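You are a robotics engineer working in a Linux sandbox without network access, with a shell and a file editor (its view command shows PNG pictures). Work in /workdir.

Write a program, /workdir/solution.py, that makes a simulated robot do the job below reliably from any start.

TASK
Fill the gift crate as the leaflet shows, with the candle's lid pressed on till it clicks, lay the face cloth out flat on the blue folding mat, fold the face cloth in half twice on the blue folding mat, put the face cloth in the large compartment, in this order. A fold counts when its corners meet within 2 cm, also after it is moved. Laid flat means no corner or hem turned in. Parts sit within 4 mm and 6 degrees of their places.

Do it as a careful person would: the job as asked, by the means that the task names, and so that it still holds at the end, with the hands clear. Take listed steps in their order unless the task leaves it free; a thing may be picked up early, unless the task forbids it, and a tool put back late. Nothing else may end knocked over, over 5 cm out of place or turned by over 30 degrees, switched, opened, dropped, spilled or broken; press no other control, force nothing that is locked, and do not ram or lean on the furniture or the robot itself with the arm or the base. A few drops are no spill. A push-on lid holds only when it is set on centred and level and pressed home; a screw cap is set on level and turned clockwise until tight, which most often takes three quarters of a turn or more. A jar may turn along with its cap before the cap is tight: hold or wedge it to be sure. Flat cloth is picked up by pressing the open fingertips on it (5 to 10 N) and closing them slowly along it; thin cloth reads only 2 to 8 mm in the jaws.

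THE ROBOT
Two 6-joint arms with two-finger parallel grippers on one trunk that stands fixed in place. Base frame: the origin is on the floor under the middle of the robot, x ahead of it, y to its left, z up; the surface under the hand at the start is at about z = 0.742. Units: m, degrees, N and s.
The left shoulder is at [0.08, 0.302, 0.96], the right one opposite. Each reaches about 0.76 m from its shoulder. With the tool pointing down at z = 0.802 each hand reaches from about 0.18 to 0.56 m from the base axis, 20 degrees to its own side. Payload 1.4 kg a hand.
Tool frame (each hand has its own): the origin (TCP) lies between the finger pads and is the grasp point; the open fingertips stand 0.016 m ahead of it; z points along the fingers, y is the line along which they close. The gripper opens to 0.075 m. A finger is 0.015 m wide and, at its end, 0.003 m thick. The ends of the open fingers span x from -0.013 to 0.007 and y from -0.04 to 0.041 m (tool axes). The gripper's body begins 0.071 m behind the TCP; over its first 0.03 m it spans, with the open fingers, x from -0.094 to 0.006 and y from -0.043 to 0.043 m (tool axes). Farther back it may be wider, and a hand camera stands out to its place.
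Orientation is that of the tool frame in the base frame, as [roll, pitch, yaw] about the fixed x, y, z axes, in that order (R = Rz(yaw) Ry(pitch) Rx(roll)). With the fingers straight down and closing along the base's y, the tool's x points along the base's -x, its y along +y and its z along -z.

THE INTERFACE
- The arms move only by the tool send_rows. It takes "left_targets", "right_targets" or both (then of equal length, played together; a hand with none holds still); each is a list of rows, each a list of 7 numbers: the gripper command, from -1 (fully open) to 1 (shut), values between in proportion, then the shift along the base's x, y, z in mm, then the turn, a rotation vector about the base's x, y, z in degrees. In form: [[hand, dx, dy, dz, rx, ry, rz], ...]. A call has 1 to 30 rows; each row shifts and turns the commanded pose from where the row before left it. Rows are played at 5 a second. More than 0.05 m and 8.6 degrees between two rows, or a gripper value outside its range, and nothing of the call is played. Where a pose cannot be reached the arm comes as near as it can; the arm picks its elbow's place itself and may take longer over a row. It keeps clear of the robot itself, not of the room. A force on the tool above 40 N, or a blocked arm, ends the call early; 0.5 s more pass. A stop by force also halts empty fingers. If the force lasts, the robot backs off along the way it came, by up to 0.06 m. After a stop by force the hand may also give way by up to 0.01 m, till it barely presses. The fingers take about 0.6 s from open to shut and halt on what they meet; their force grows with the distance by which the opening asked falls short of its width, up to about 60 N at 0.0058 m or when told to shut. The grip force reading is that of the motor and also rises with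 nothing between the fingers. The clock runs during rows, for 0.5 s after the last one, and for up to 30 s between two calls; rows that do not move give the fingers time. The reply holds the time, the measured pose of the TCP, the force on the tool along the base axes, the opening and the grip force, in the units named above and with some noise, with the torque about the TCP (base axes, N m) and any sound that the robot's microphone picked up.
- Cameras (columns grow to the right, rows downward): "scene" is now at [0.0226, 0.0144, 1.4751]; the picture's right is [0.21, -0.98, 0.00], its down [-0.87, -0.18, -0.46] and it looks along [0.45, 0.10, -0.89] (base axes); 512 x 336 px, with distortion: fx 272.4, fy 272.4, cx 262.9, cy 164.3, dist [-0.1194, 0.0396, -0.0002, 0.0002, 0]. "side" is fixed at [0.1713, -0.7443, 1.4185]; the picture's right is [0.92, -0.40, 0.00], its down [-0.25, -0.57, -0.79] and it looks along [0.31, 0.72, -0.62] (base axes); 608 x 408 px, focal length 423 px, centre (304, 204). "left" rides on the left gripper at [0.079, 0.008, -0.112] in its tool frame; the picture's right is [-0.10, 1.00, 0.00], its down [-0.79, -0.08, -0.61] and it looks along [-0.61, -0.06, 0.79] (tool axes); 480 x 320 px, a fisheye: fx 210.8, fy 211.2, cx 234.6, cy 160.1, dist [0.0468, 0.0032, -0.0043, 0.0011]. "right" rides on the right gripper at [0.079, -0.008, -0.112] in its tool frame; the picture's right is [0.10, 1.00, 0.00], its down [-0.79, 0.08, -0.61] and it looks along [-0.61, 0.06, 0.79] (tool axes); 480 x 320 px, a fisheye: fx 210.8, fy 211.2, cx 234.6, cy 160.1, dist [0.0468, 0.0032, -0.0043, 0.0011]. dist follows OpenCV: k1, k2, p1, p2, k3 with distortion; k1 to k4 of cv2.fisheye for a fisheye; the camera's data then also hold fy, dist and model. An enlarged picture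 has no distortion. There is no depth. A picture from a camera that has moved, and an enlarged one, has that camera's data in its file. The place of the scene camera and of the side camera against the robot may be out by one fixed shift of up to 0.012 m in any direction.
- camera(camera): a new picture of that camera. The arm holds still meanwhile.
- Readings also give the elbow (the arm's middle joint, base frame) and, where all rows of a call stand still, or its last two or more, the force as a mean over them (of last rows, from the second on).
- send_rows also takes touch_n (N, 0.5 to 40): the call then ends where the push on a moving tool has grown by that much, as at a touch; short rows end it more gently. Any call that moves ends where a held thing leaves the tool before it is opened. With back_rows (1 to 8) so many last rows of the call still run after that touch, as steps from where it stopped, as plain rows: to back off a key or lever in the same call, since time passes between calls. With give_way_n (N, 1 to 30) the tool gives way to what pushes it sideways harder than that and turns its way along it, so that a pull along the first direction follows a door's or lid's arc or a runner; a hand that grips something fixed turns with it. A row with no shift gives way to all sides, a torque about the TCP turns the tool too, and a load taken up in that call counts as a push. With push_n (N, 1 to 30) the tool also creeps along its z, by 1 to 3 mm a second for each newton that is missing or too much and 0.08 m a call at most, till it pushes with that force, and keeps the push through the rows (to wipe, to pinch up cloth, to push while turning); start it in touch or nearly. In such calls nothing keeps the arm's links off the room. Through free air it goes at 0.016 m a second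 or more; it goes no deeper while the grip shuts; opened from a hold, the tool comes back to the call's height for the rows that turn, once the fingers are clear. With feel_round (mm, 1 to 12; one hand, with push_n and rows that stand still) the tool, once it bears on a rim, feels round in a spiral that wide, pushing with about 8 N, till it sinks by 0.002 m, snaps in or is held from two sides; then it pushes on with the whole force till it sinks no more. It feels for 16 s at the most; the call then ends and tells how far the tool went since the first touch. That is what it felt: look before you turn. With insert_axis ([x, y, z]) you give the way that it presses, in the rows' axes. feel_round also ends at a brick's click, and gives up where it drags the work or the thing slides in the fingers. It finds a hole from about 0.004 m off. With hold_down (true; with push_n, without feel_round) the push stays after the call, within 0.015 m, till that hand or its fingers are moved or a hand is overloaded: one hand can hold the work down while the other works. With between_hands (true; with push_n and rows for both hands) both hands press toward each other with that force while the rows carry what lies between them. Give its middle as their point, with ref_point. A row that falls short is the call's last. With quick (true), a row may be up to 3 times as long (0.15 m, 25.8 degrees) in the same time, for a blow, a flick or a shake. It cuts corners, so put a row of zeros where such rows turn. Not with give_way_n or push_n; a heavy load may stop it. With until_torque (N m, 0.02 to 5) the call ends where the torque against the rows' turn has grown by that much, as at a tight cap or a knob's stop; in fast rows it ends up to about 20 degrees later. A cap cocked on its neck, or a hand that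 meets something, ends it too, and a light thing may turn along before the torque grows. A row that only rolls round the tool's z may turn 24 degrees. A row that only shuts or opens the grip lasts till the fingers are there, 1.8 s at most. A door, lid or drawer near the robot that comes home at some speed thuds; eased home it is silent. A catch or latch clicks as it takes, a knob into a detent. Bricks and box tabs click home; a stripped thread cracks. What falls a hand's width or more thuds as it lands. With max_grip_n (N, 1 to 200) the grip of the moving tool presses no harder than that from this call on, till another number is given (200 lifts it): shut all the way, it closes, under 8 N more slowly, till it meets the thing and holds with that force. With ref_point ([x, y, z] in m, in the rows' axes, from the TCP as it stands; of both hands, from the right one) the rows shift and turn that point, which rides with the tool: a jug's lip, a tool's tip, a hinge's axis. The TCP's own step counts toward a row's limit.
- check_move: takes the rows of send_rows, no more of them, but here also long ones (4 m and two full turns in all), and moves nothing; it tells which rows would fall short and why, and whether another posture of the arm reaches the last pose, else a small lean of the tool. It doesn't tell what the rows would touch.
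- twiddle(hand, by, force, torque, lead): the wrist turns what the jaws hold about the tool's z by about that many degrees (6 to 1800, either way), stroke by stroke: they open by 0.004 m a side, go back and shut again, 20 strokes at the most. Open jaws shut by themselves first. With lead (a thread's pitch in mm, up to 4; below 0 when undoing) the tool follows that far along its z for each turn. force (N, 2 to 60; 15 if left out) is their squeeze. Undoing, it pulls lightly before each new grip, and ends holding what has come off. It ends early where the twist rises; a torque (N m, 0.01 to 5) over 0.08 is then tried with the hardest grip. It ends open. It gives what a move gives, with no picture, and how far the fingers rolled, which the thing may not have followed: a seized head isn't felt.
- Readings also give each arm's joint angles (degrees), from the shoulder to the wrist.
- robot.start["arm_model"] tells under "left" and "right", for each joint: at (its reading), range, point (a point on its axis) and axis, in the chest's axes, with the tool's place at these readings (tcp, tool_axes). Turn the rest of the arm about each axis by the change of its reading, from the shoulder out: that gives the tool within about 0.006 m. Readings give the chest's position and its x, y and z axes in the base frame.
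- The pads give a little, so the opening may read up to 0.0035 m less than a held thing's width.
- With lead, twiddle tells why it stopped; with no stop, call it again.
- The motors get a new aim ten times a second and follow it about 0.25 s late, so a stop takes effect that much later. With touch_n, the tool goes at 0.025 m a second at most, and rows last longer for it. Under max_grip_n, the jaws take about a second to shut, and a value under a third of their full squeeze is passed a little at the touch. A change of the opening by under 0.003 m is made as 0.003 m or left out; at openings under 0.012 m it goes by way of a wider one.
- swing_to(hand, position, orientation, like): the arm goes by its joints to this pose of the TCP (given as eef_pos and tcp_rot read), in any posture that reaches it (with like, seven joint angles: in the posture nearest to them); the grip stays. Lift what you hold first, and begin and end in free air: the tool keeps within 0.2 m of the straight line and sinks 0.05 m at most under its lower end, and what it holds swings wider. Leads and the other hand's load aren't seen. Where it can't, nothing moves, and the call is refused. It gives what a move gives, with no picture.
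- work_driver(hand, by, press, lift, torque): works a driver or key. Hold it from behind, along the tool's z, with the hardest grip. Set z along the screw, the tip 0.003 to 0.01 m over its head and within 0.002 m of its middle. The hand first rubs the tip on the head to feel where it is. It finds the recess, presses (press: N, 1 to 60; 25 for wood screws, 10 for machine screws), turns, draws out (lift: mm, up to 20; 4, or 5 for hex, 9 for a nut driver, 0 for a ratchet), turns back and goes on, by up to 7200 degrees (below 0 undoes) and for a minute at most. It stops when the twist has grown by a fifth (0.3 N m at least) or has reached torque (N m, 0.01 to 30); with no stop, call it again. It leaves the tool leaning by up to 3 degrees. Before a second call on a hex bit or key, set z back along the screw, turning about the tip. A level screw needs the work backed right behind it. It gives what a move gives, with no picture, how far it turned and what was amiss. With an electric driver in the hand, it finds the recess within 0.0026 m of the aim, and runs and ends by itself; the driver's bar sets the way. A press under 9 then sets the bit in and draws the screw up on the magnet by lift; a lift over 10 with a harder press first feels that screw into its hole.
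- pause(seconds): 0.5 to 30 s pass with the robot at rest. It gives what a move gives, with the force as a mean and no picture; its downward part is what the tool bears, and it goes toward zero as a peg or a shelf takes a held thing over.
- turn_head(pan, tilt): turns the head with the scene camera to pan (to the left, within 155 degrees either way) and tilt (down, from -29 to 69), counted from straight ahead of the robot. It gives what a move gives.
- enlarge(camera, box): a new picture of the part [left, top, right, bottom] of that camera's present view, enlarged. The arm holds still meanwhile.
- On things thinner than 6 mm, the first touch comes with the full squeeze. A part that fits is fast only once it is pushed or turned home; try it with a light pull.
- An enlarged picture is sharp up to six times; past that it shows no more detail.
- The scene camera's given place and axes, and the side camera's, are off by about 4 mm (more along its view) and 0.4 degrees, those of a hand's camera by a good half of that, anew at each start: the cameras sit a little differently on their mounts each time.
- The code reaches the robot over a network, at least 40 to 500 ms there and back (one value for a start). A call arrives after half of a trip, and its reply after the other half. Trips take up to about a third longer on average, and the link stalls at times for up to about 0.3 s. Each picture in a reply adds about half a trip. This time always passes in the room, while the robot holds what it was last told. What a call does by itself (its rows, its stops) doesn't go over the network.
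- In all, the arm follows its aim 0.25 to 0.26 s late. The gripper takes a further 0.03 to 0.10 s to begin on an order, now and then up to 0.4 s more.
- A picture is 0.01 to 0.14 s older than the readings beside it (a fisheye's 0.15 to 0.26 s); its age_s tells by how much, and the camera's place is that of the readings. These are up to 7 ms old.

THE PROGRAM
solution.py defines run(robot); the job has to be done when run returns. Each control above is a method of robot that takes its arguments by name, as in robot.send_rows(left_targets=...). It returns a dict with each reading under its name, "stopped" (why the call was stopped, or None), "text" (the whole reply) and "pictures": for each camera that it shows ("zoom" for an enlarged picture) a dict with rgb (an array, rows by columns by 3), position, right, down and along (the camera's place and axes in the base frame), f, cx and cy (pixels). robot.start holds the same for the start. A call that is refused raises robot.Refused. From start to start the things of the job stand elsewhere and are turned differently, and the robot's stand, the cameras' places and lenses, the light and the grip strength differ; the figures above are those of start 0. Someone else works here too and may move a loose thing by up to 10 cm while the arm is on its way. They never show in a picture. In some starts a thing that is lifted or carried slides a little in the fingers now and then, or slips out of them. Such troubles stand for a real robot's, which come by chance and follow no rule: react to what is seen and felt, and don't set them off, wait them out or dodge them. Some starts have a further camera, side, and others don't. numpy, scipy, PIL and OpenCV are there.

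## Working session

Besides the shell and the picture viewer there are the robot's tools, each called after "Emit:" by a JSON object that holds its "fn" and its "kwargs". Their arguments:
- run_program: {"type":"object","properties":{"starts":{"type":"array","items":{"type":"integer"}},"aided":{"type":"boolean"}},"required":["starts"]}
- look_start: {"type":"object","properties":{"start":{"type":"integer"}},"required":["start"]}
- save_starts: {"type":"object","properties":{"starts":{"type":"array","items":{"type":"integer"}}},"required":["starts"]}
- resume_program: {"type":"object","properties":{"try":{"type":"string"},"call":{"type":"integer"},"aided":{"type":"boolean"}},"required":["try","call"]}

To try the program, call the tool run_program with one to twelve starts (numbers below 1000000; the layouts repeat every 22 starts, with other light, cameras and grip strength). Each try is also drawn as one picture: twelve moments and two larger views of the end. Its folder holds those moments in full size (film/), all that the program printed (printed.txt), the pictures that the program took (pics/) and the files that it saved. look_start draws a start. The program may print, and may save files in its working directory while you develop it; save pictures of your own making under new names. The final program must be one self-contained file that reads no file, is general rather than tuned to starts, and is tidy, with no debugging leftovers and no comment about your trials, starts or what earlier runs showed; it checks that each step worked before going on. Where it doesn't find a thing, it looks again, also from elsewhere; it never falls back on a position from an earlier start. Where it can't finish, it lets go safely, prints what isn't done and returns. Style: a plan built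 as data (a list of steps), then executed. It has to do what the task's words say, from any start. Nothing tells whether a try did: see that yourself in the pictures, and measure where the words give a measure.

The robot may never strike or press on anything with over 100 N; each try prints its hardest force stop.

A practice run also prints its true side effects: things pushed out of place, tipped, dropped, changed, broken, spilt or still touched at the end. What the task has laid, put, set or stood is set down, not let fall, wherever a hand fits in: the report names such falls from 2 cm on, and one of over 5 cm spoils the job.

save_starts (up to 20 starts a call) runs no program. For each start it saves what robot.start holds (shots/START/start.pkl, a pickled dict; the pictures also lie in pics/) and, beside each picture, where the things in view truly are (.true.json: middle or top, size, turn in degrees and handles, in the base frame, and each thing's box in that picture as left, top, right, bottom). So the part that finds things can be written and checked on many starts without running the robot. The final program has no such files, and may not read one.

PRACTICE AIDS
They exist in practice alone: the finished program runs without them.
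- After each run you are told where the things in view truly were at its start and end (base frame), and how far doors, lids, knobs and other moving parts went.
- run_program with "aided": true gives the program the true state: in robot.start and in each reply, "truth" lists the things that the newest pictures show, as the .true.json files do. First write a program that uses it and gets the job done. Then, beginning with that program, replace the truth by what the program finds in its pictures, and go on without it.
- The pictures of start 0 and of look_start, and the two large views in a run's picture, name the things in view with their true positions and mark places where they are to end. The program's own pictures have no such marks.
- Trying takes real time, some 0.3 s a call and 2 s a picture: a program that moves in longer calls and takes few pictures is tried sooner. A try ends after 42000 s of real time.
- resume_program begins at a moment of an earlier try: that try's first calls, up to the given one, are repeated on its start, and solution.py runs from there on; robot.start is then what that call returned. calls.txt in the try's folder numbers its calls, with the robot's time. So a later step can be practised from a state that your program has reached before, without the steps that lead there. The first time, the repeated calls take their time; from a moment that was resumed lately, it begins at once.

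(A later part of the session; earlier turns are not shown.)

```bash
cd /workdir; ls; wc src/*.py; cat src/g_crate.py
```

```text
dev
pics
runs
shots
solution.py
src
src_014
src_015
src_016
src_017
src_018
src_019
src_020
src_021
src_022
src_023
src_024
src_029
src_030
src_031
src_032
src_034
src_035
src_037
src_038
src_040
src_043
start0
view
   211    881   7479 src/a_geom.py
   242   1245  10634 src/b_view.py
   375   2597  20145 src/c_parts.py
   248   1286  11874 src/d_rig.py
   375   2858  20490 src/e_plan.py
   180   1051   9348 src/f_bench.py
   399   2508  22132 src/g_crate.py
   134    983   8033 src/h_outline.py
   513   3307  26764 src/i_cloth.py
    51    257   2140 src/j_main.py
  2728  16973 139039 total


# ---------------------------------------------------------------- filling the crate

@dataclass
class Fit:
    """Where a part belongs in its host's frame, how deep its seat is, how the hand may be tilted, the way in,
    and the force in newtons that presses it home.

    Each point of the way says how far the part's low edge is ahead of the side of the mouth and how deep in it,
    in millimetres, and the part's slant and yaw in degrees. The low edge dips in short of that side and is pushed
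    against it, which the soft wrist allows; then the part is brought level.
    """
    host: str
    place: Pose
    depth: float
    tilts: tuple
    way: tuple
    force: float = 8


FITS = {
    "divider": Fit("crate", level((0.066, 0, CRATE_FLOOR), 90), 0.040, (-20, 30),
                   ((-2, 6, 5, 0), (6, 7, 5, 0), (6, 9, 1.5, 0), (6, 10, -1, 0),
                    (6, 11, -1.5, 1.2), (6, 12, -2, -1.2), (3, 15, -1, 0))),
    "insert": Fit("crate", level((0.1022, 0, CRATE_FLOOR), -90), 0.040, (0, 45),
                  ((-4, 6, 5, 0), (4, 7, 5, 0), (4, 9, 1.5, 0), (3, 13, -1, 0))),
    "lid": Fit("candle", Pose((0, 0, 0.0365)), 0.0075, (15, 35), ((-3, 3.5, -12, 0), (1, 4.5, -12, 0), (2, 4.5, -4, 0), (1, 5.5, 0, 0)), 28),
    **{name: Fit("insert", Pose((x / 1000, 0, 0.012)), 0.014, (30, 40),
                 ((-0.15 * radius, 3.5, 18, 0), (2, 5.5, 18, 0), (3, 5.5, 18, 0), (3, 8, 0, 0)), 28 if name == "candle" else 8)
       for name, (x, radius) in HOLES.items()}}

GRIP_FORCE = 40
CRATE_LEEWAY = 0.043


class Packer:
    """Puts the parts in their places. The right hand seats them; what it can't take as it lies goes by way of the mat."""

    def __init__(self, bench):
        self.bench, self.rig, self.parts = bench, bench.rig, bench.parts
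        self.presses = self.slides = self.failures = 0
        self.crate_spot = self.carry = None

    def pack(self, name):
        part, trouble = self.parts[name], None
        self.crate_spot = self.crate_spot or self.parts["crate"].pose
        self.rig.snapped, self.presses, self.slides, self.failures = False, 0, 0, 0
        for _ in range(20):
            try:
                if trouble:
                    self.free_hands()
                    self.bench.find(self.parts["crate"])
                    self.bench.find(part, self.goal(part), mistrust=0.04 * min(self.failures - 1, 4))
                trouble = None
                if not self.is_home(part):
                    self.advance(part)
                if self.is_home(part):
                    part.seated_in = self.parts[FITS[name].host]
                    if part.round:
                        part.pose = self.goal(part).at_height(part.pose.p[2])
                    return
            except Failed as failure:
                trouble, self.failures = failure, self.failures + 1
                print(f"{name}: {trouble}")
        raise trouble or Failed(f"the {name} does not sit in its place")

    def goal(self, part):
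        fit = FITS[part.name]
        return self.parts[fit.host].pose @ fit.place

    def entering(self, part, goal, onward, ahead, dip, slant, yaw=0):
        """The part's pose at a point of its way into the goal."""
        fit = FITS[part.name]
        turn = about(UP, yaw) @ about(np.cross(UP, onward), slant)
        edge = onward * part.half[0] * np.sign(fit.way[0][2])
        return Pose(goal.p + (fit.depth - dip / 1000) * UP + ahead / 1000 * onward + edge - turn @ edge, turn @ goal.R)

    def entries(self, part, goal):
        """The part's poses right over the goal, ready to enter it with one or the other end first."""
        ways = [self.parts["crate"].pose.R[:, 0]] * 2 if part.round else [goal.R[:, 0], -goal.R[:, 0]]
        return stack([self.entering(part, goal, onward, 0, -10, FITS[part.name].way[0][2]) for onward in ways])

    def is_home(self, part):
        off, top = self.goal(part).inv() @ part.pose, 2 * part.middle
        if part.name == "lid":
            return self.rig.snapped and norm(off.p) < 0.009
        turn = 0 if part.round else abs(wrap(off.yaw, 180 if part.name == "divider" else 360))
        return norm(off(top) - top) < 0.0045 and abs(off.p[2]) < 0.0035 and max(off.lean, turn) < 4

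    def stages(self, part):
        """Poses on a free spot of the mat that both hands reach well."""
        mat, things = self.bench.mat, self.bench.things(part)
        spots = mat([(x, y, 0) for x in np.arange(-0.11, 0.1, 0.02) for y in np.arange(-0.1, 0.1, 0.02)])
        room = np.min([thing.distance(spots + 0.01 * UP) for thing in things], 0)
        spot = spots[np.argmin(norm(spots[:, :2] - (0.37, 0)) - 3 * np.minimum(room, 0.11))]
        poses = [level(spot, yaw) for yaw in ([0] if part.round else range(0, 360, 60))]
        if part.round and part.fallen:
            poses += [part.resting(spot, pose.R) for pose in resting_poses(part, True)[::4]]
        return poses

    def advance(self, part):
        """Takes the part one stretch toward its place, or first slides what is out of reach nearer."""
        bench, fit, crate = self.bench, FITS[part.name], self.parts["crate"]
        off = self.goal(part).inv() @ part.pose
        # the candle sits so tight that pulling it out again would take the insert along
        if part.round and norm(off.p[:2]) < 0.005 and off.p[2] < 0.7 * fit.depth and (self.presses < 2 or part.name == "candle"):
            self.press(part)
            return
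        planner = Planner(part, bench.arms, bench.things(part), self.failures)
        if self.slide(crate, partial(self.cost_with_crate_at, part)) or self.slide(part, planner.cost_to_take):
            return
        if part.fallen and not part.round:
            self.stand_up(part, planner.hand_over())
            return
        goal = self.goal(part)
        carry = self.carry = planner.carry(goal, self.entries(part, goal), fit.tilts, self.stages(part))
        if carry is None:
            self.drag(part)
            return
        self.pick(part, carry)
        self.presses = self.failures = 0
        if carry.final:
            self.seat(carry.arm, self.parts[fit.host].pose.inv() @ carry.place)
        else:
            self.set_down(carry.arm, carry.place)

    def cost_with_crate_at(self, part, pose):
        """How hard it is to seat the part with the crate at this pose. At full stretch a hand presses outward as well as down."""
        crate, arm = self.parts["crate"], self.bench.arms["right"]
        moved, candle = pose.p - self.crate_spot.p, pose @ FITS["insert"].place @ FITS["candle"].place
        if norm(moved) > CRATE_LEEWAY and pose is not crate.pose:
            return np.inf
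        cost = pose.angle_to(crate.pose) / 3 + 200 * max(0, moved[1]) + 300 * max(0, norm((candle.p - arm.chain.base)[:2]) - 0.535)
        if part.name == "divider":
            goal = pose @ FITS[part.name].place
            cost += Planner(part, self.bench.arms, []).rate("right", goal, self.entries(part, goal))[0].min()
        return cost

    def approach(self, arm, part, grip, width):
        """Brings the hand over the grip and finds the part anew with the hand's own camera."""
        tool = part.pose @ grip
        centres, radii, _ = HAND_BALLS[arm.hand]
        rise = part.pose(part.hull)[:, 2].max() + 0.015 - (tool(centres)[:, 2] - radii).min()
        self.bench.hover(arm, tool.raised(max(rise, 0.03)), width)
        view = self.rig.look(arm.hand, part.pose(part.hull) if part.round else None, 0.02)
        askew = np.abs(part.pose.R[2]).max() < 0.998
        leeway = doubt(4, 4 if part.round or askew else 2, 3 if askew else 0.3, 2 * part.shows_yaw(part.pose))
        if not self.bench.accept(part, track(view, part, part.pose, leeway, self.bench.things())):
            raise Failed(f"the {part.name} is no longer where it was")
        tool = part.pose @ grip
        self.rig.guide(arm, [tool.raised(max(rise - 0.01, 0.02)), tool], ease=3)
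        if norm(arm.pose.p - tool.p) > 0.007:
            raise Failed(f"the hand did not get to the {part.name}")

    def slide(self, part, cost_at):
        """Draws the part over the table with shut fingertips, if that brings it into easier reach."""
        mat = Part("mat", "mat", [box(*1000 * MAT_HALF, (-5, 0))], pose=self.bench.mat)
        plan = plan_slide(part, self.bench.arms, self.bench.things(part) + [mat], cost_at, 3 * max(0.3, 1 + self.slides - self.failures))
        if plan is None:
            return False
        self.slides += 1
        arm, tool, shift, end = plan
        self.approach(arm, part, part.pose.inv() @ tool, 0.0)
        tool, way, steps = arm.aim, unit(shift), np.arange(0.003, 0.03, 0.001)
        gaps = hand_clearance(arm, stack([tool.shifted((step - 0.003) * way) for step in steps]), 0, [part])[0]
        bearing_down = tool.raised(-hooks_of(part)[2])
        drawn = bearing_down.shifted(shift + steps[np.argmax(gaps <= 0)] * way)
        self.rig.guide(arm, [bearing_down, drawn], 0.03 if part.round else 0.07, rows=2)
        short, eased = np.clip((drawn.p - arm.pose.p) @ way, 0, 0.015), drawn.shifted(-0.006 * way)
        self.rig.guide(arm, [drawn.shifted(short * way)] * 2 + [eased, eased.at_height(tool.p[2] + 0.035)], 0.07, rows=2)
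        start = part.pose
        self.bench.settle(part, end)
        self.bench.find(part, start)
        return True

    def drag(self, part):
        """Shuts the jaws on a fallen part, even askew, and drags it toward the free spot of the mat."""
        plan = part.round and plan_drag(part, self.bench.arms, self.bench.things(part), self.stages(part)[0].p)
        if not plan:
            raise Failed(f"there is no way to take the {part.name} as it lies")
        arm, width, tool, shift = plan
        self.approach(arm, part, part.pose.inv() @ tool, width)
        self.rig.grip({arm.hand: 0.0}, max_grip_n=GRIP_FORCE)
        self.rig.guide(arm, [arm.aim.raised(0.003), arm.aim.shifted(shift + 0.003 * UP)], 0.07, ease=2)
        self.rig.grip({arm.hand: width})
        self.rig.guide(arm, arm.aim.raised(0.05))
        self.bench.settle(part, part.pose.shifted(shift))
        self.bench.find(part)

    def stand_up(self, part, carries):
        """Takes up the fallen divider or insert, passes it to the other hand in the air, and stands it on the mat."""
        if carries is None:
            raise Failed(f"there is no way to take the {part.name} as it lies")
        bench, (giving, taking) = self.bench, carries
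        giver, taker = giving.arm, taking.arm
        self.carry = replace(giving, place=Pose(R=about(EX, roll_of(part))))
        self.pick(part, replace(giving, grip=giving.grip.shifted(-0.003 * part.pose.R[2])))
        bench.hover(giver, giving.place @ giver.held.inv())
        self.measure_load(giver, self.rig.look(giver.hand), 3, slack=3)
        self.rig.guide(giver, giving.place @ giver.held.inv(), ease=2)
        part.pose = giver.pose @ giver.held
        tool = part.pose @ taking.grip
        bench.travel({giver.hand: giver.aim, taker.hand: tool.shifted(-0.06 * tool.R[:, 2])}, {taker.hand: min(taking.hold.width + 0.039, FULL_OPENING)})
        self.rig.guide(taker, tool, ease=3)
        self.seize(part, taking)
        self.carry, giver.load = taking, None
        self.rig.grip({giver.hand: FULL_OPENING})
        self.rig.guide(giver, giver.aim.shifted(-0.05 * giver.aim.R[:, 2]))
        bench.travel({taker.hand: taker.aim})
        self.put_aside(taker)
        bench.find(part)

    def pick(self, part, carry):
        self.approach(carry.arm, part, carry.grip, carry.hold.width + carry.hold.spare)
        self.seize(part, carry)

    def seize(self, part, carry):
        arm, hold = carry.arm, carry.hold
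        self.rig.grip({arm.hand: 0.0}, max_grip_n=GRIP_FORCE)
        if not max(hold.width - 0.008, 0.0015) < arm.opening < hold.width + 0.004:
            raise Failed(f"the jaws did not close on the {part.name}")
        # the jaws centre the part and turn it square to themselves
        slack = (part.pose @ carry.grip).twist_to(arm.pose) * (1, 0, 1, 0, 1, 0)
        arm.load, arm.held = part, carry.grip.nudged(slack).inv()

    def measure_load(self, arm, view, leeway, slack=0.8, aloft=True):
        """Finds how the load truly lies in the jaws. It can slide along the pads and turn about their normal, aloft even by much."""
        part, axes = arm.load, arm.pose.R
        if arm.opening < 0.0015:
            raise Failed(f"the {part.name} has slipped out of the jaws")
        guess = arm.pose @ arm.held
        swing = np.r_[np.cross(axes[:, 1], guess(part.middle) - arm.pose.p), axes[:, 1]] * np.radians(1)
        freedoms = np.array([np.r_[axes[:, 0], 0, 0, 0] / 1000, np.r_[axes[:, 2], 0, 0, 0] / 1000, swing])
        slack = doubt(slack, slack, 0.6 * slack, 0 if part.round else slack)

        def fitted(sizes, sag=0, turn=0):
            start = displaced(part, guess, np.r_[-sag * axes[2, ::2], turn] @ freedoms)
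            return track(view, part, start, freedoms.T @ np.diag(np.square(sizes)) @ freedoms + slack, self.bench.things())

        near, far = fitted(np.multiply(leeway, (1, 1, 1.5))), fitted(np.minimum(np.multiply(leeway, (3, 3, 9)), 9))
        if aloft and leeway and max(near.quality, far.quality) < (0.63 if part.round else 0.56):
            far = best_of(fitted((3, 3, 5), sag, turn) for sag in (0, 9, 18) for turn in range(-24, 25, 12))
        sighting = far if far.quality > near.quality + 0.12 else near
        if sighting.quality > 0.4:
            arm.held = arm.pose.inv() @ sighting.pose
        part.pose = arm.pose @ arm.held

    def sight(self, arm, place, leeway, host=None, aloft=True):
        """Measures the load in the jaws, and the host under it. Returns whether the host is where it was."""
        part, things, found = arm.load, self.bench.things(), True
        hull = (arm.pose @ arm.held)(part.hull)
        around = place.p + np.array([(x, y, 0.012) for x in (-0.025, 0.025) for y in (-0.045, 0.045)])
        view = self.rig.look(arm.hand, np.r_[hull, around] if part.round else None, 0.01)
        edge_on = part.name == "divider"
        self.measure_load(arm, view, 0 if edge_on else leeway, aloft=aloft)
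        if host:
            uncertainty = doubt(1.5 * leeway, 0.75 * leeway, 0.2, 0 if host.round else leeway / 2)
            sighting = track(view, host, host.pose, uncertainty, things)
            if sighting.quality < SURE:
                farther = track(view, host, host.pose, uncertainty + doubt(5, 0, 2 * host.round, 0), things)
                sighting = farther if farther.quality > max(sighting.quality, LIKELY) + 0.12 else sighting
            found = sighting.quality > LIKELY
            if found:
                crate = self.parts["crate"]
                self.bench.settle(crate, crate.pose.shifted(sighting.pose.p - host.pose.p))
                self.bench.settle(host, sighting.pose)
        if edge_on:
            view = self.rig.look("scene", np.r_[hull, place(part.hull)], 0.04)
            if host and found:
                view.pose = host.pose @ track(view, host, host.pose, doubt(2, 0, 0, 0.5), things).pose.inv() @ view.pose
            self.measure_load(arm, view, max(leeway, 1.5), 0.3 if host else 1.5, aloft)
        return found

    def set_down(self, arm, place):
        self.bench.hover(arm, place.raised(0.02) @ arm.held.inv())
        self.sight(arm, place, 1.5)
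        self.rig.guide(arm, [place.raised(height) @ arm.held.inv() for height in (0.012, -0.0005)], 0.05, ease=2)
        self.let_go(arm)

    def let_go(self, arm):
        """Opens the jaws as far as there is room, and rises clear of what they held."""
        part, tool = arm.load, arm.pose
        part.pose, arm.load = tool @ arm.held, None
        widths = np.minimum(arm.opening + np.array([0.016, 0.012, 0.009, 0.006]), FULL_OPENING)
        things = self.bench.things() if part.holes else self.bench.things(part)
        room = hand_clearance(arm, stack([tool] * len(widths)), widths, things)[0]
        self.rig.grip({arm.hand: widths[np.argmax(np.minimum(room, 0.001))]})
        self.rig.guide(arm, tool.raised(part.pose(part.hull)[:, 2].max() + 0.01 - tool(TIP)[2]))

    def free_hands(self):
        """After a mishap: sets down what is still held, and lifts both hands clear."""
        self.rig.call("pause", seconds=0.5)
        for arm in self.bench.arms.values():
            if arm.load and arm.opening < 0.0015:
                arm.load.pose, arm.load = None, None
            if not arm.load and arm.width == 0:
                self.rig.grip({arm.hand: min(arm.opening + 0.012, FULL_OPENING)})
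            if arm.pose.p[2] < 0.88:
                self.rig.move({arm.hand: arm.aim.raised(0.88 - arm.pose.p[2])}, 0.12)
            self.rig.take_bearings(arm)
        for arm in self.bench.arms.values():
            if arm.load:
                self.put_aside(arm)

    def put_aside(self, arm):
        """Sets the load down on the free spot of the mat, the same way up as it was to be carried."""
        spot = self.stages(arm.load)[0].p
        places = stack([arm.load.resting(spot, about(UP, yaw) @ self.carry.place.R) for yaw in range(0, 360, 10)])
        costs = awkwardness(arm, places @ arm.held.inv(), arm.opening + 0.016, self.bench.things(arm.load), 0.02)
        self.set_down(arm, places[costs.argmin()])

    def seat(self, arm, place):
        """Lines the load up by eye over its place in the host's frame, and works it in from a slant."""
        part, fit, rig = arm.load, FITS[arm.load.name], self.rig
        host, rear = self.parts[fit.host], self.parts["crate"].pose.R[:, 0]
        onward = rear if part.round else (host.pose @ place).R[:, 0] * (1 if arm.held.R[0, 0] > 0 else -1)
        back, _, slant, _ = fit.way[0]

        def tool(*point):
            return self.entering(part, host.pose @ place, onward, *point) @ arm.held.inv()

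        def sunk():
            self.sight(arm, host.pose @ place, 1 if part.round else 2, None if host.round else host, aloft=False)
            off = (host.pose @ place).inv() @ part.pose
            high = off.p[2] + (0 if part.round else np.abs(off.R[2, :2]) @ part.half[:2])
            return (fit.depth - high) * (norm(off.p[:2]) < 0.008)

        self.bench.hover(arm, tool(back, -18, slant))
        if not self.sight(arm, host.pose @ place, 2, host):
            raise Failed(f"the {host.name} is no longer where it was")
        for attempt in range(6):
            last = stack([tool(0, 1000 * fit.depth - 3, 0)])
            if arm.margin(last)[0] < 0.3 or np.min(hand_clearance(arm, last, arm.opening, self.bench.things(part))) < -0.0035:
                raise Failed(f"the {part.name} has shifted too far in the jaws")
            aside = 0.0004 * attempt * direction(137 * attempt)
            for _ in range(3):
                rig.guide(arm, tool(back, -5, slant).shifted(aside), 0.06, ease=3)
                rig.come_to_rest(arm)
                self.sight(arm, host.pose @ place, 0.7, host)
                if norm((part.pose.p - tool(back, -5, slant)(arm.held.p) - aside)[:2]) < 0.0015:
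                    break
            rig.guide(arm, [tool(*point).shifted(aside) for point in fit.way], 0.04, rows=2, rest=1)
            if sunk() > (0.002 if host.round else 0.003):
                bias = (0.0005 * onward + 0.0012 * rear) * (not host.round)
                rig.guide(arm, tool(0, 1000 * fit.depth + 1.5, 0).shifted(bias), 0.05, ease=2)
                if sunk() > max(fit.depth - 0.006, 0.003):
                    break
            rig.guide(arm, arm.aim.raised(tool(0, -10, 0).p[2] - arm.aim.p[2]), 0.08, ease=2)
            self.sight(arm, host.pose @ place, 2, host)
        else:
            raise Failed(f"the {part.name} did not go in")
        self.let_go(arm)
        if host.round:
            self.press(part)
        else:
            self.inspect(part)

    def press(self, part):
        """Presses on the part's top with shut fingertips, toward its high side."""
        arm = self.bench.arms["right"]
        top = part.pose(2 * part.middle) - 0.07 * at_height(part.pose.R[:, 2], 0)
        out = bearing(top - arm.chain.base)
        axes = [attitude(out, tilt, roll) for tilt in range(10, 41, 5) for roll in range(-90, 91, 30)]
        tools = stack([Pose(top - R @ TIP, R) for R in axes])
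        things = self.bench.things(part, self.parts["candle"])
        tool = tools[np.argmin(awkwardness(arm, tools.raised(-0.008), 0, things, 0.03) + 20 * tools.R[:, 2, 2])]
        self.approach(arm, part, part.pose.inv() @ tool, 0.0)
        tool = arm.aim
        self.rig.play({arm.hand: []}, 12, push_n=FITS[part.name].force + min(2 * self.presses, 2), insert_axis=[0, 0, -1])
        self.presses += 1
        self.rig.move({arm.hand: arm.aim.at_height(tool.p[2] + 0.05)}, 0.1)
        self.rig.take_bearings(arm)
        self.inspect(part)

    def review(self, part):
        """Finds how the part and all that it sits in truly lie; returns whether the part shows."""
        guesses, lean = [level(at_height(part.pose.p, TABLE_Z), part.pose.yaw)], 0
        if part.name in FITS:
            self.review(self.parts[FITS[part.name].host])
            goal = self.goal(part)
            guesses, lean = ([guesses[0].at_height(goal.p[2])], 0) if part.seated_in else ([goal, part.pose], 1.5)
        if part.round and part.seated_in:
            return True
        return self.bench.accept(part, self.bench.close_look(part, guesses, doubt(2.5, lean, lean, 0 if part.round else 1)))

    def inspect(self, part):
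        self.bench.travel({})
        if not self.review(part):
            raise Failed(f"the {part.name} is not seen in its place")

    def confirm(self):
        """Checks that all that was packed still shows in its place."""
        crate, things = self.parts["crate"], self.bench.things()
        self.bench.find(crate)
        view = self.rig.look("scene", crate.pose(crate.hull), 0.035)
        astray = [part.name for part in map(self.parts.get, FITS) if track(view, part, part.pose, doubt(1.5, 1.5, 1, 0), things).quality < 0.33]
        if astray:
            raise Failed("out of place: " + ", ".join(astray))
```

```bash
cd /workdir; sed -n '/PACK candle/,$p' runs/045_start578/log.txt | cut -c1-220 | head -120
```

```text
[179 308s] PACK candle
[179 308s]  PICK candle left hd 0 tilt 25 -> hd -40 tilt 25 tip [ 0.8  0.  24. ] w 0.038 final False
[180 314s]    travel l [0.552 0.279 0.808] m 38.3 lag [-0.03  0.26  0.28 -0.6   0.37  0.28] o 0.055
[181 314s]    track candle q 0.91 moved [-0.1 -0.1  2. ] 0.0° err [-0.1  0.4  1.6] lean 0.0/0
[182 316s]    guide l z 0.7800 off [0.6 0.5 0.8] [ 0.1 -0.1 -0.2] F [0. 1. 1.] o 0.055
[182 316s]  SEIZE
[183 318s]    grip {'left': (0.0, 0.0367, 39.2)}
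[183 318s]  SET_DOWN
[184 321s]    travel l [ 0.366 -0.004  0.799] m 54.6 lag [ 0.22 -0.63  0.55 -1.02  0.65  0.57] o 0.0365
[185 321s]    track candle q 0.80 moved [-0.3 -0.  -0.8] 1.5° err [-1.3 -0.6  2.5] lean 1.2/0
[185 321s]    track candle q 0.81 moved [-0.3 -0.  -0.8] 1.5° err [-1.3 -0.6  2.5] lean 1.2/0
[186 324s]    guide l z 0.7798 off [-1.   0.2  2.6] [ 0.2 -0.1 -0.1] F [-1.  2. 14.] o 0.0365
[186 324s]  LET_GO
[187 326s]    grip {'left': (0.0525, 0.0526, 0.0)}
[188 327s]    guide l z 0.8047 off [ 2.2 -2.6  1.2] [-0.5 -0.6  0. ] F [ 0.  0. -1.] o 0.0526
[188 327s]  PICK candle right hd 40 tilt 40 -> hd -1 tilt 40 tip [ 3.6  0.  24. ] w 0.038 final True
[189 334s]    travel r [ 0.364 -0.007  0.811] m 55.0 lag [ 0.13  0.23  0.17 -0.68  0.28  0.42] o 0.0545
[190 334s]    track candle q 0.82 moved [ 2.   2.9 -0.3] 0.3° err [0.  2.2 1.9] lean 0.4/0
[191 336s]    guide r z 0.7809 off [-1.3  0.5 -0.3] [0.1 0.1 0.1] F [-0. -0.  2.] o 0.0545
[191 336s]  SEIZE
[192 338s]    grip {'right': (0.0, 0.0367, 39.6)}
[192 338s]  SEAT
[193 343s]    travel r [ 0.587 -0.31   0.832] m 16.3 lag [-0.2  -0.03  0.72 -0.89 -0.15 -0.58] o 0.0365
[194 343s]    track candle q 0.88 moved [-0.1  0.8 -0.6] 4.5° err [ 1.4 -1.2 -0.4] lean 13.6/14
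[194 343s]    track candle q 0.88 moved [-0.1  0.8 -0.6] 4.5° err [ 1.4 -1.2 -0.4] lean 13.6/14
[194 343s]    track insert q 0.80 moved [ 0.3 -2.4 -1.1] 0.3° err [ 0.3 -1.2 -1.1] yaw -0.1 lean 0.2/0
[194 343s]    rel [-0.9  5.1 37. ] lean 13.4 
[195 345s]    guide r z 0.8186 off [1.  0.3 2.4] [ 0.1 -0.5  0. ] F [0. 1. 0.] o 0.0365
[196 345s]    track candle q 0.89 moved [-0.1 -0.   0.1] 0.2° err [ 2.2 -1.3 -1.4] lean 17.6/18
[196 345s]    track candle q 0.90 moved [-0.2 -0.   0.1] 0.1° err [ 2.2 -1.3 -1.4] lean 17.6/18
[196 345s]    track insert q 0.83 moved [ 0.9  0.5 -0.2] 0.2° err [ 1.2 -0.7 -1.3] yaw -0.1 lean 0.4/0
[196 345s]    rel [-1.6 -0.4 27.5] lean 17.3 
[197 352s]    guide r z 0.8006 off [-0.2  0.4  0.1] [-0.2  0.  -0. ] F [ 3. -0.  0.] o 0.0367
[198 352s]    track candle q 0.50 moved [-3.5 -0.  -2.5] 0.5° err [-0.3 -1.4 -6.2] lean 0.8/15
[198 352s]    track candle q 0.89 moved [-3.5 -0.   1.1] 15.8° err [-0.2 -1.4 -2.6] lean 16.1/15
[198 352s]    track insert q 0.60 moved [-2.4 -0.5 -1. ] 0.3° err [-1.2 -1.2 -2.3] yaw -0.4 lean 0.4/0
[198 352s]    track insert q 0.58 moved [-3.9 -0.4 -0.3] 0.2° err [-2.7 -1.1 -1.6] yaw -0.3 lean 0.4/0
[198 352s]    rel [-3.6  0.9  9.2] lean 15.8 
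[199 355s]    guide r z 0.7907 off [-0.4  0.5  2.8] [-0.1  0.4 -0. ] F [-2. -1.  4.] o 0.0367
[200 355s]    track candle q 0.88 moved [-0.  0.  0.] 0.0° err [-0.6 -0.5 -4.6] lean 0.7/1
[200 355s]    track candle q 0.88 moved [-0.  0.  0.] 0.0° err [-0.6 -0.5 -4.6] lean 0.7/1
[200 355s]    track insert q 0.00 moved [0. 0. 0.] 0.0° err [-1.2 -1.2 -2.3] yaw -0.4 lean 0.4/0
[200 355s]    track insert q 0.00 moved [0. 0. 0.] 0.0° err [-1.2 -1.2 -2.3] yaw -0.4 lean 0.4/0
[200 355s]    rel [0.9 0.8 1.3] lean 0.4 
[200 355s]  LET_GO
[201 357s]    grip {'right': (0.0457, 0.0456, 0.0)}
[202 358s]    guide r z 0.8151 off [2.4 1.4 2.2] [ 0.1 -0.8 -0.1] F [ 0.  0. -2.] o 0.0456
[204 361s]    track crate q 0.87 moved [ 1.4  2.4 -0. ] 0.0° err [ 0.3  0.8 -0. ] yaw -0.3 lean 0.0/0
[205 361s]    track insert q 0.76 moved [ 1.3  2.3 -0. ] 0.0° err [-0.  1. -0.] yaw -0.4 lean 0.0/0
[206 361s]    track candle q 0.91 moved [ 2.4 -0.9  2.2] 0.6° err [ 1.8 -0.1 -1.8] lean 0.6/1
[206 361s]    track candle q 0.90 moved [2.8 0.2 2.3] 1.2° err [ 2.2 -0.3 -2.3] lean 0.6/1
[206 361s] HOME candle [-0.  -0.   2.2] {'centre': [0.585, -0.3, 0.784], 'yaw': 173.0, 'tilt': 1, 'foot_top_z': [0.762, 0.807]}
[206 361s] CHECKPOINT 206
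[206 361s] PACK bath salts
[206 361s]  PICK bath salts left hd -10 tilt 50 -> hd -50 tilt 50 tip [ 5.5  0.  47. ] w 0.034 final False
[207 368s]    travel l [0.693 0.173 0.831] m 21.1 lag [ 0.12  0.21  0.14 -0.69  0.31  0.44] o 0.0497
[208 368s]    track bath salts q 0.79 moved [-1.6 -0.8  1.2] 0.2° err [-0.6 -0.5  0.8] lean 0.2/0
[209 370s]    guide l z 0.7995 off [-0.  -1.6  0.5] [-0.1 -0.   0. ] F [ 1. -0.  2.] o 0.0497
[209 370s]  SEIZE
[210 372s]    grip {'left': (0.0, 0.0334, 36.7)}
[210 372s]  SET_DOWN
[211 376s]    travel l [ 0.367 -0.004  0.821] m 41.4 lag [-0.05  0.2   0.59 -1.8  -0.48 -0.36] o 0.0334
[212 376s]    track bath salts q 0.67 moved [ 0.7 -1.3  0.7] 1.1° err [-2.4 -0.1  3.7] lean 0.4/1
[212 376s]    track bath salts q 0.67 moved [ 0.8 -1.3  0.7] 1.1° err [-2.4 -0.2  3.7] lean 0.4/1
[213 378s]    guide l z 0.7994 off [ 1.1 -1.5  3.3] [-0.9 -0.5 -0.4] F [-5.  4. 11.] o 0.0334
[213 378s]  LET_GO
[214 380s]    grip {'left': (0.0494, 0.0494, 0.0)}
[215 381s]    guide l z 0.8287 off [ 3.1 -2.3  3.2] [-0.7 -0.9 -0. ] F [ 1. -1. -2.] o 0.0494
[215 381s]  PICK bath salts right hd 40 tilt 40 -> hd 9 tilt 40 tip [ 3.6  0.  47. ] w 0.034 final True
[216 387s]    travel r [ 0.366 -0.009  0.838] m 57.4 lag [ 0.01  0.03  0.35 -0.82  0.38  0.45] o 0.0487
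[217 387s]    track bath salts q 0.68 moved [ 2.9  2.  -1.2] 0.6° err [-0.8  2.1  1.6] lean 0.5/0
[218 390s]    guide r z 0.8037 off [-0.2 -0.5 -0.4] [-0.1 -0.2 -0.2] F [0. 0. 1.] o 0.0487
[218 390s]  SEIZE
[219 391s]    grip {'right': (0.0, 0.0334, 37.2)}
[219 391s]  SEAT
[220 396s]    travel r [ 0.595 -0.268  0.853] m 8.0 lag [ 0.    0.46 -0.01 -0.55 -0.34 -0.38] o 0.0334
[221 396s]    track bath salts q 0.76 moved [-1.6  0.7  0.5] 0.6° err [-0.5 -0.4  0.7] lean 17.9/18
[221 396s]    track bath salts q 0.76 moved [-1.5  0.7  0.5] 0.6° err [-0.4 -0.4  0.7] lean 17.9/18
[221 396s]    track insert q 0.77 moved [ 1.2 -1.3 -0.9] 0.3° err [ 1.2 -0.3 -0.9] yaw -0.2 lean 0.1/0
[221 396s]    rel [-5.1  1.9 39.1] lean 17.9 
[222 398s]    guide r z 0.8385 off [ 0.5  1.4 -0.7] [0.2 0.  0. ] F [-6. -0.  0.] o 0.0334
[223 398s]    track bath salts q 0.76 moved [ 0.1 -0.  -0. ] 0.1° err [ 0.7 -1.5  0.2] lean 18.0/18
[223 398s]    track bath salts q 0.76 moved [ 0.1 -0.  -0. ] 0.1° err [ 0.8 -1.5  0.1] lean 18.0/18
[223 398s]    track insert q 0.76 moved [ 1.1 -0.9  0.1] 0.1° err [ 2.4 -1.2 -0.8] yaw -0.3 lean 0.1/0
[223 398s]    rel [-2.1  2.5 23.4] lean 18.0 
[224 400s]    guide r z 0.8387 off [ 0.   0.9 -0.4] [-0.1 -0.1 -0. ] F [-3. -0. -1.] o 0.0334
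[225 400s]    track bath salts q 0.74 moved [ 0.1  0.  -0.1] 0.1° err [ 1.  -0.8  0.9] lean 17.8/18
[225 400s]    track bath salts q 0.81 moved [ 0.6  0.1 -0.4] 0.4° err [ 1.5 -0.7  0.5] lean 17.5/18
[225 400s]    track insert q 0.76 moved [-0.4  0.5 -0. ] 0.1° err [ 2.  -0.7 -0.8] yaw -0.3 lean 0.2/0
[225 400s]    rel [-1.3  0.5 24.1] lean 17.8 
[226 406s]    guide r z 0.8228 off [-3.5  0.6 -3.1] [-0.2  1.2  0. ] F [ 4.  0. -2.] o 0.0334
[227 406s]    track bath salts q 0.87 moved [-1.4 -0.2  0.4] 1.3° err [-1.5 -1.  -1. ] lean 2.5/2
[227 406s]    track bath salts q 0.87 moved [-1.5 -0.2  0.4] 1.3° err [-1.6 -1.1 -1. ] lean 2.5/2
[227 406s]    track insert q 0.00 moved [0. 0. 0.] 0.0° err [ 2.  -0.7 -0.8] yaw -0.3 lean 0.2/0
[227 406s]    track insert q 0.00 moved [0. 0. 0.] 0.0° err [ 2.  -0.7 -0.8] yaw -0.3 lean 0.2/0
[227 406s]    rel [-3.6  0.   3.8] lean 2.4 
[228 408s]    guide r z 0.8149 off [-3.5 -0.4  0. ] [-0.2  1.1  0. ] F [0. 0. 4.] o 0.0334
[229 408s]    track bath salts q 0.84 moved [-0. -0.  0.] 0.0° err [-1.7 -1.8 -1.9] lean 1.2/0
[229 408s]    track bath salts q 0.84 moved [-0. -0.  0.] 0.0° err [-1.7 -1.8 -1.9] lean 1.2/0
[229 408s]    track insert q 0.00 moved [0. 0. 0.] 0.0° err [ 2.  -0.7 -0.8] yaw -0.3 lean 0.2/0
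[229 408s]    track insert q 0.00 moved [0. 0. 0.] 0.0° err [ 2.  -0.7 -0.8] yaw -0.3 lean 0.2/0
[229 408s]    rel [-3.2 -0.6 -1.1] lean 1.1 
[229 408s]  LET_GO
[230 410s]    grip {'right': (0.0394, 0.0394, 0.0)}
[231 411s]    guide r z 0.8415 off [3.  0.2 2.7] [ 0.1 -1.1  0.1] F [-0.  1. -2.] o 0.0394
[233 414s]    track crate q 0.89 moved [-2.   1.8 -0. ] 0.0° err [ 0.4  0.8 -0. ] yaw -0.3 lean 0.0/0
[234 414s]    track insert q 0.51 moved [-1.8  1.3 -0. ] 0.0° err [ 0.2  0.6 -0. ] yaw -0.4 lean 0.0/0
[235 414s]    track bath salts q 0.77 moved [-1.2  1.3  2.2] 1.1° err [-2.2  1.3  2.2] lean 1.1/0
[235 414s]    track bath salts q 0.76 moved [0.3 2.7 3.1] 0.7° err [-1.4  0.9  1.2] lean 1.2/0
[235 414s] HOME bath salts [0.  0.  2.2] {'centre': [0.586, -0.256, 0.789], 'yaw': -116.0, 'tilt': 0, 'foot_top_z': [0.758, 0.82]}
[235 414s] CHECKPOINT 235
[235 414s] PACK lid
[235 414s]  PICK lid left hd 0 tilt 45 -> hd -40 tilt 45 tip [4.6 0.  4. ] w 0.039200000000000006 final False
[236 420s]    travel l [0.697 0.272 0.786] m 17.9 lag [ 0.04  0.66 -0.76 -0.19  0.46  0.55] o 0.0554
[237 420s]    track lid q 0.81 moved [-1.7  0.1  1.3] 0.6° err [-1.8 -0.1  1.7] lean 0.6/0
[238 423s]    guide l z 0.7577 off [ 0.2 -0.3  1. ] [-0.1 -0.2 -0.1] F [-1. -0.  2.] o 0.0554
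[238 423s]  SEIZE
[239 424s]    grip {'left': (0.0, 0.0379, 39.9)}
[239 424s]  SET_DOWN
[240 428s]    travel l [ 0.366 -0.004  0.779] m 44.0 lag [ 0.11  0.31  0.3  -0.98  0.41  0.21] o 0.0379
```

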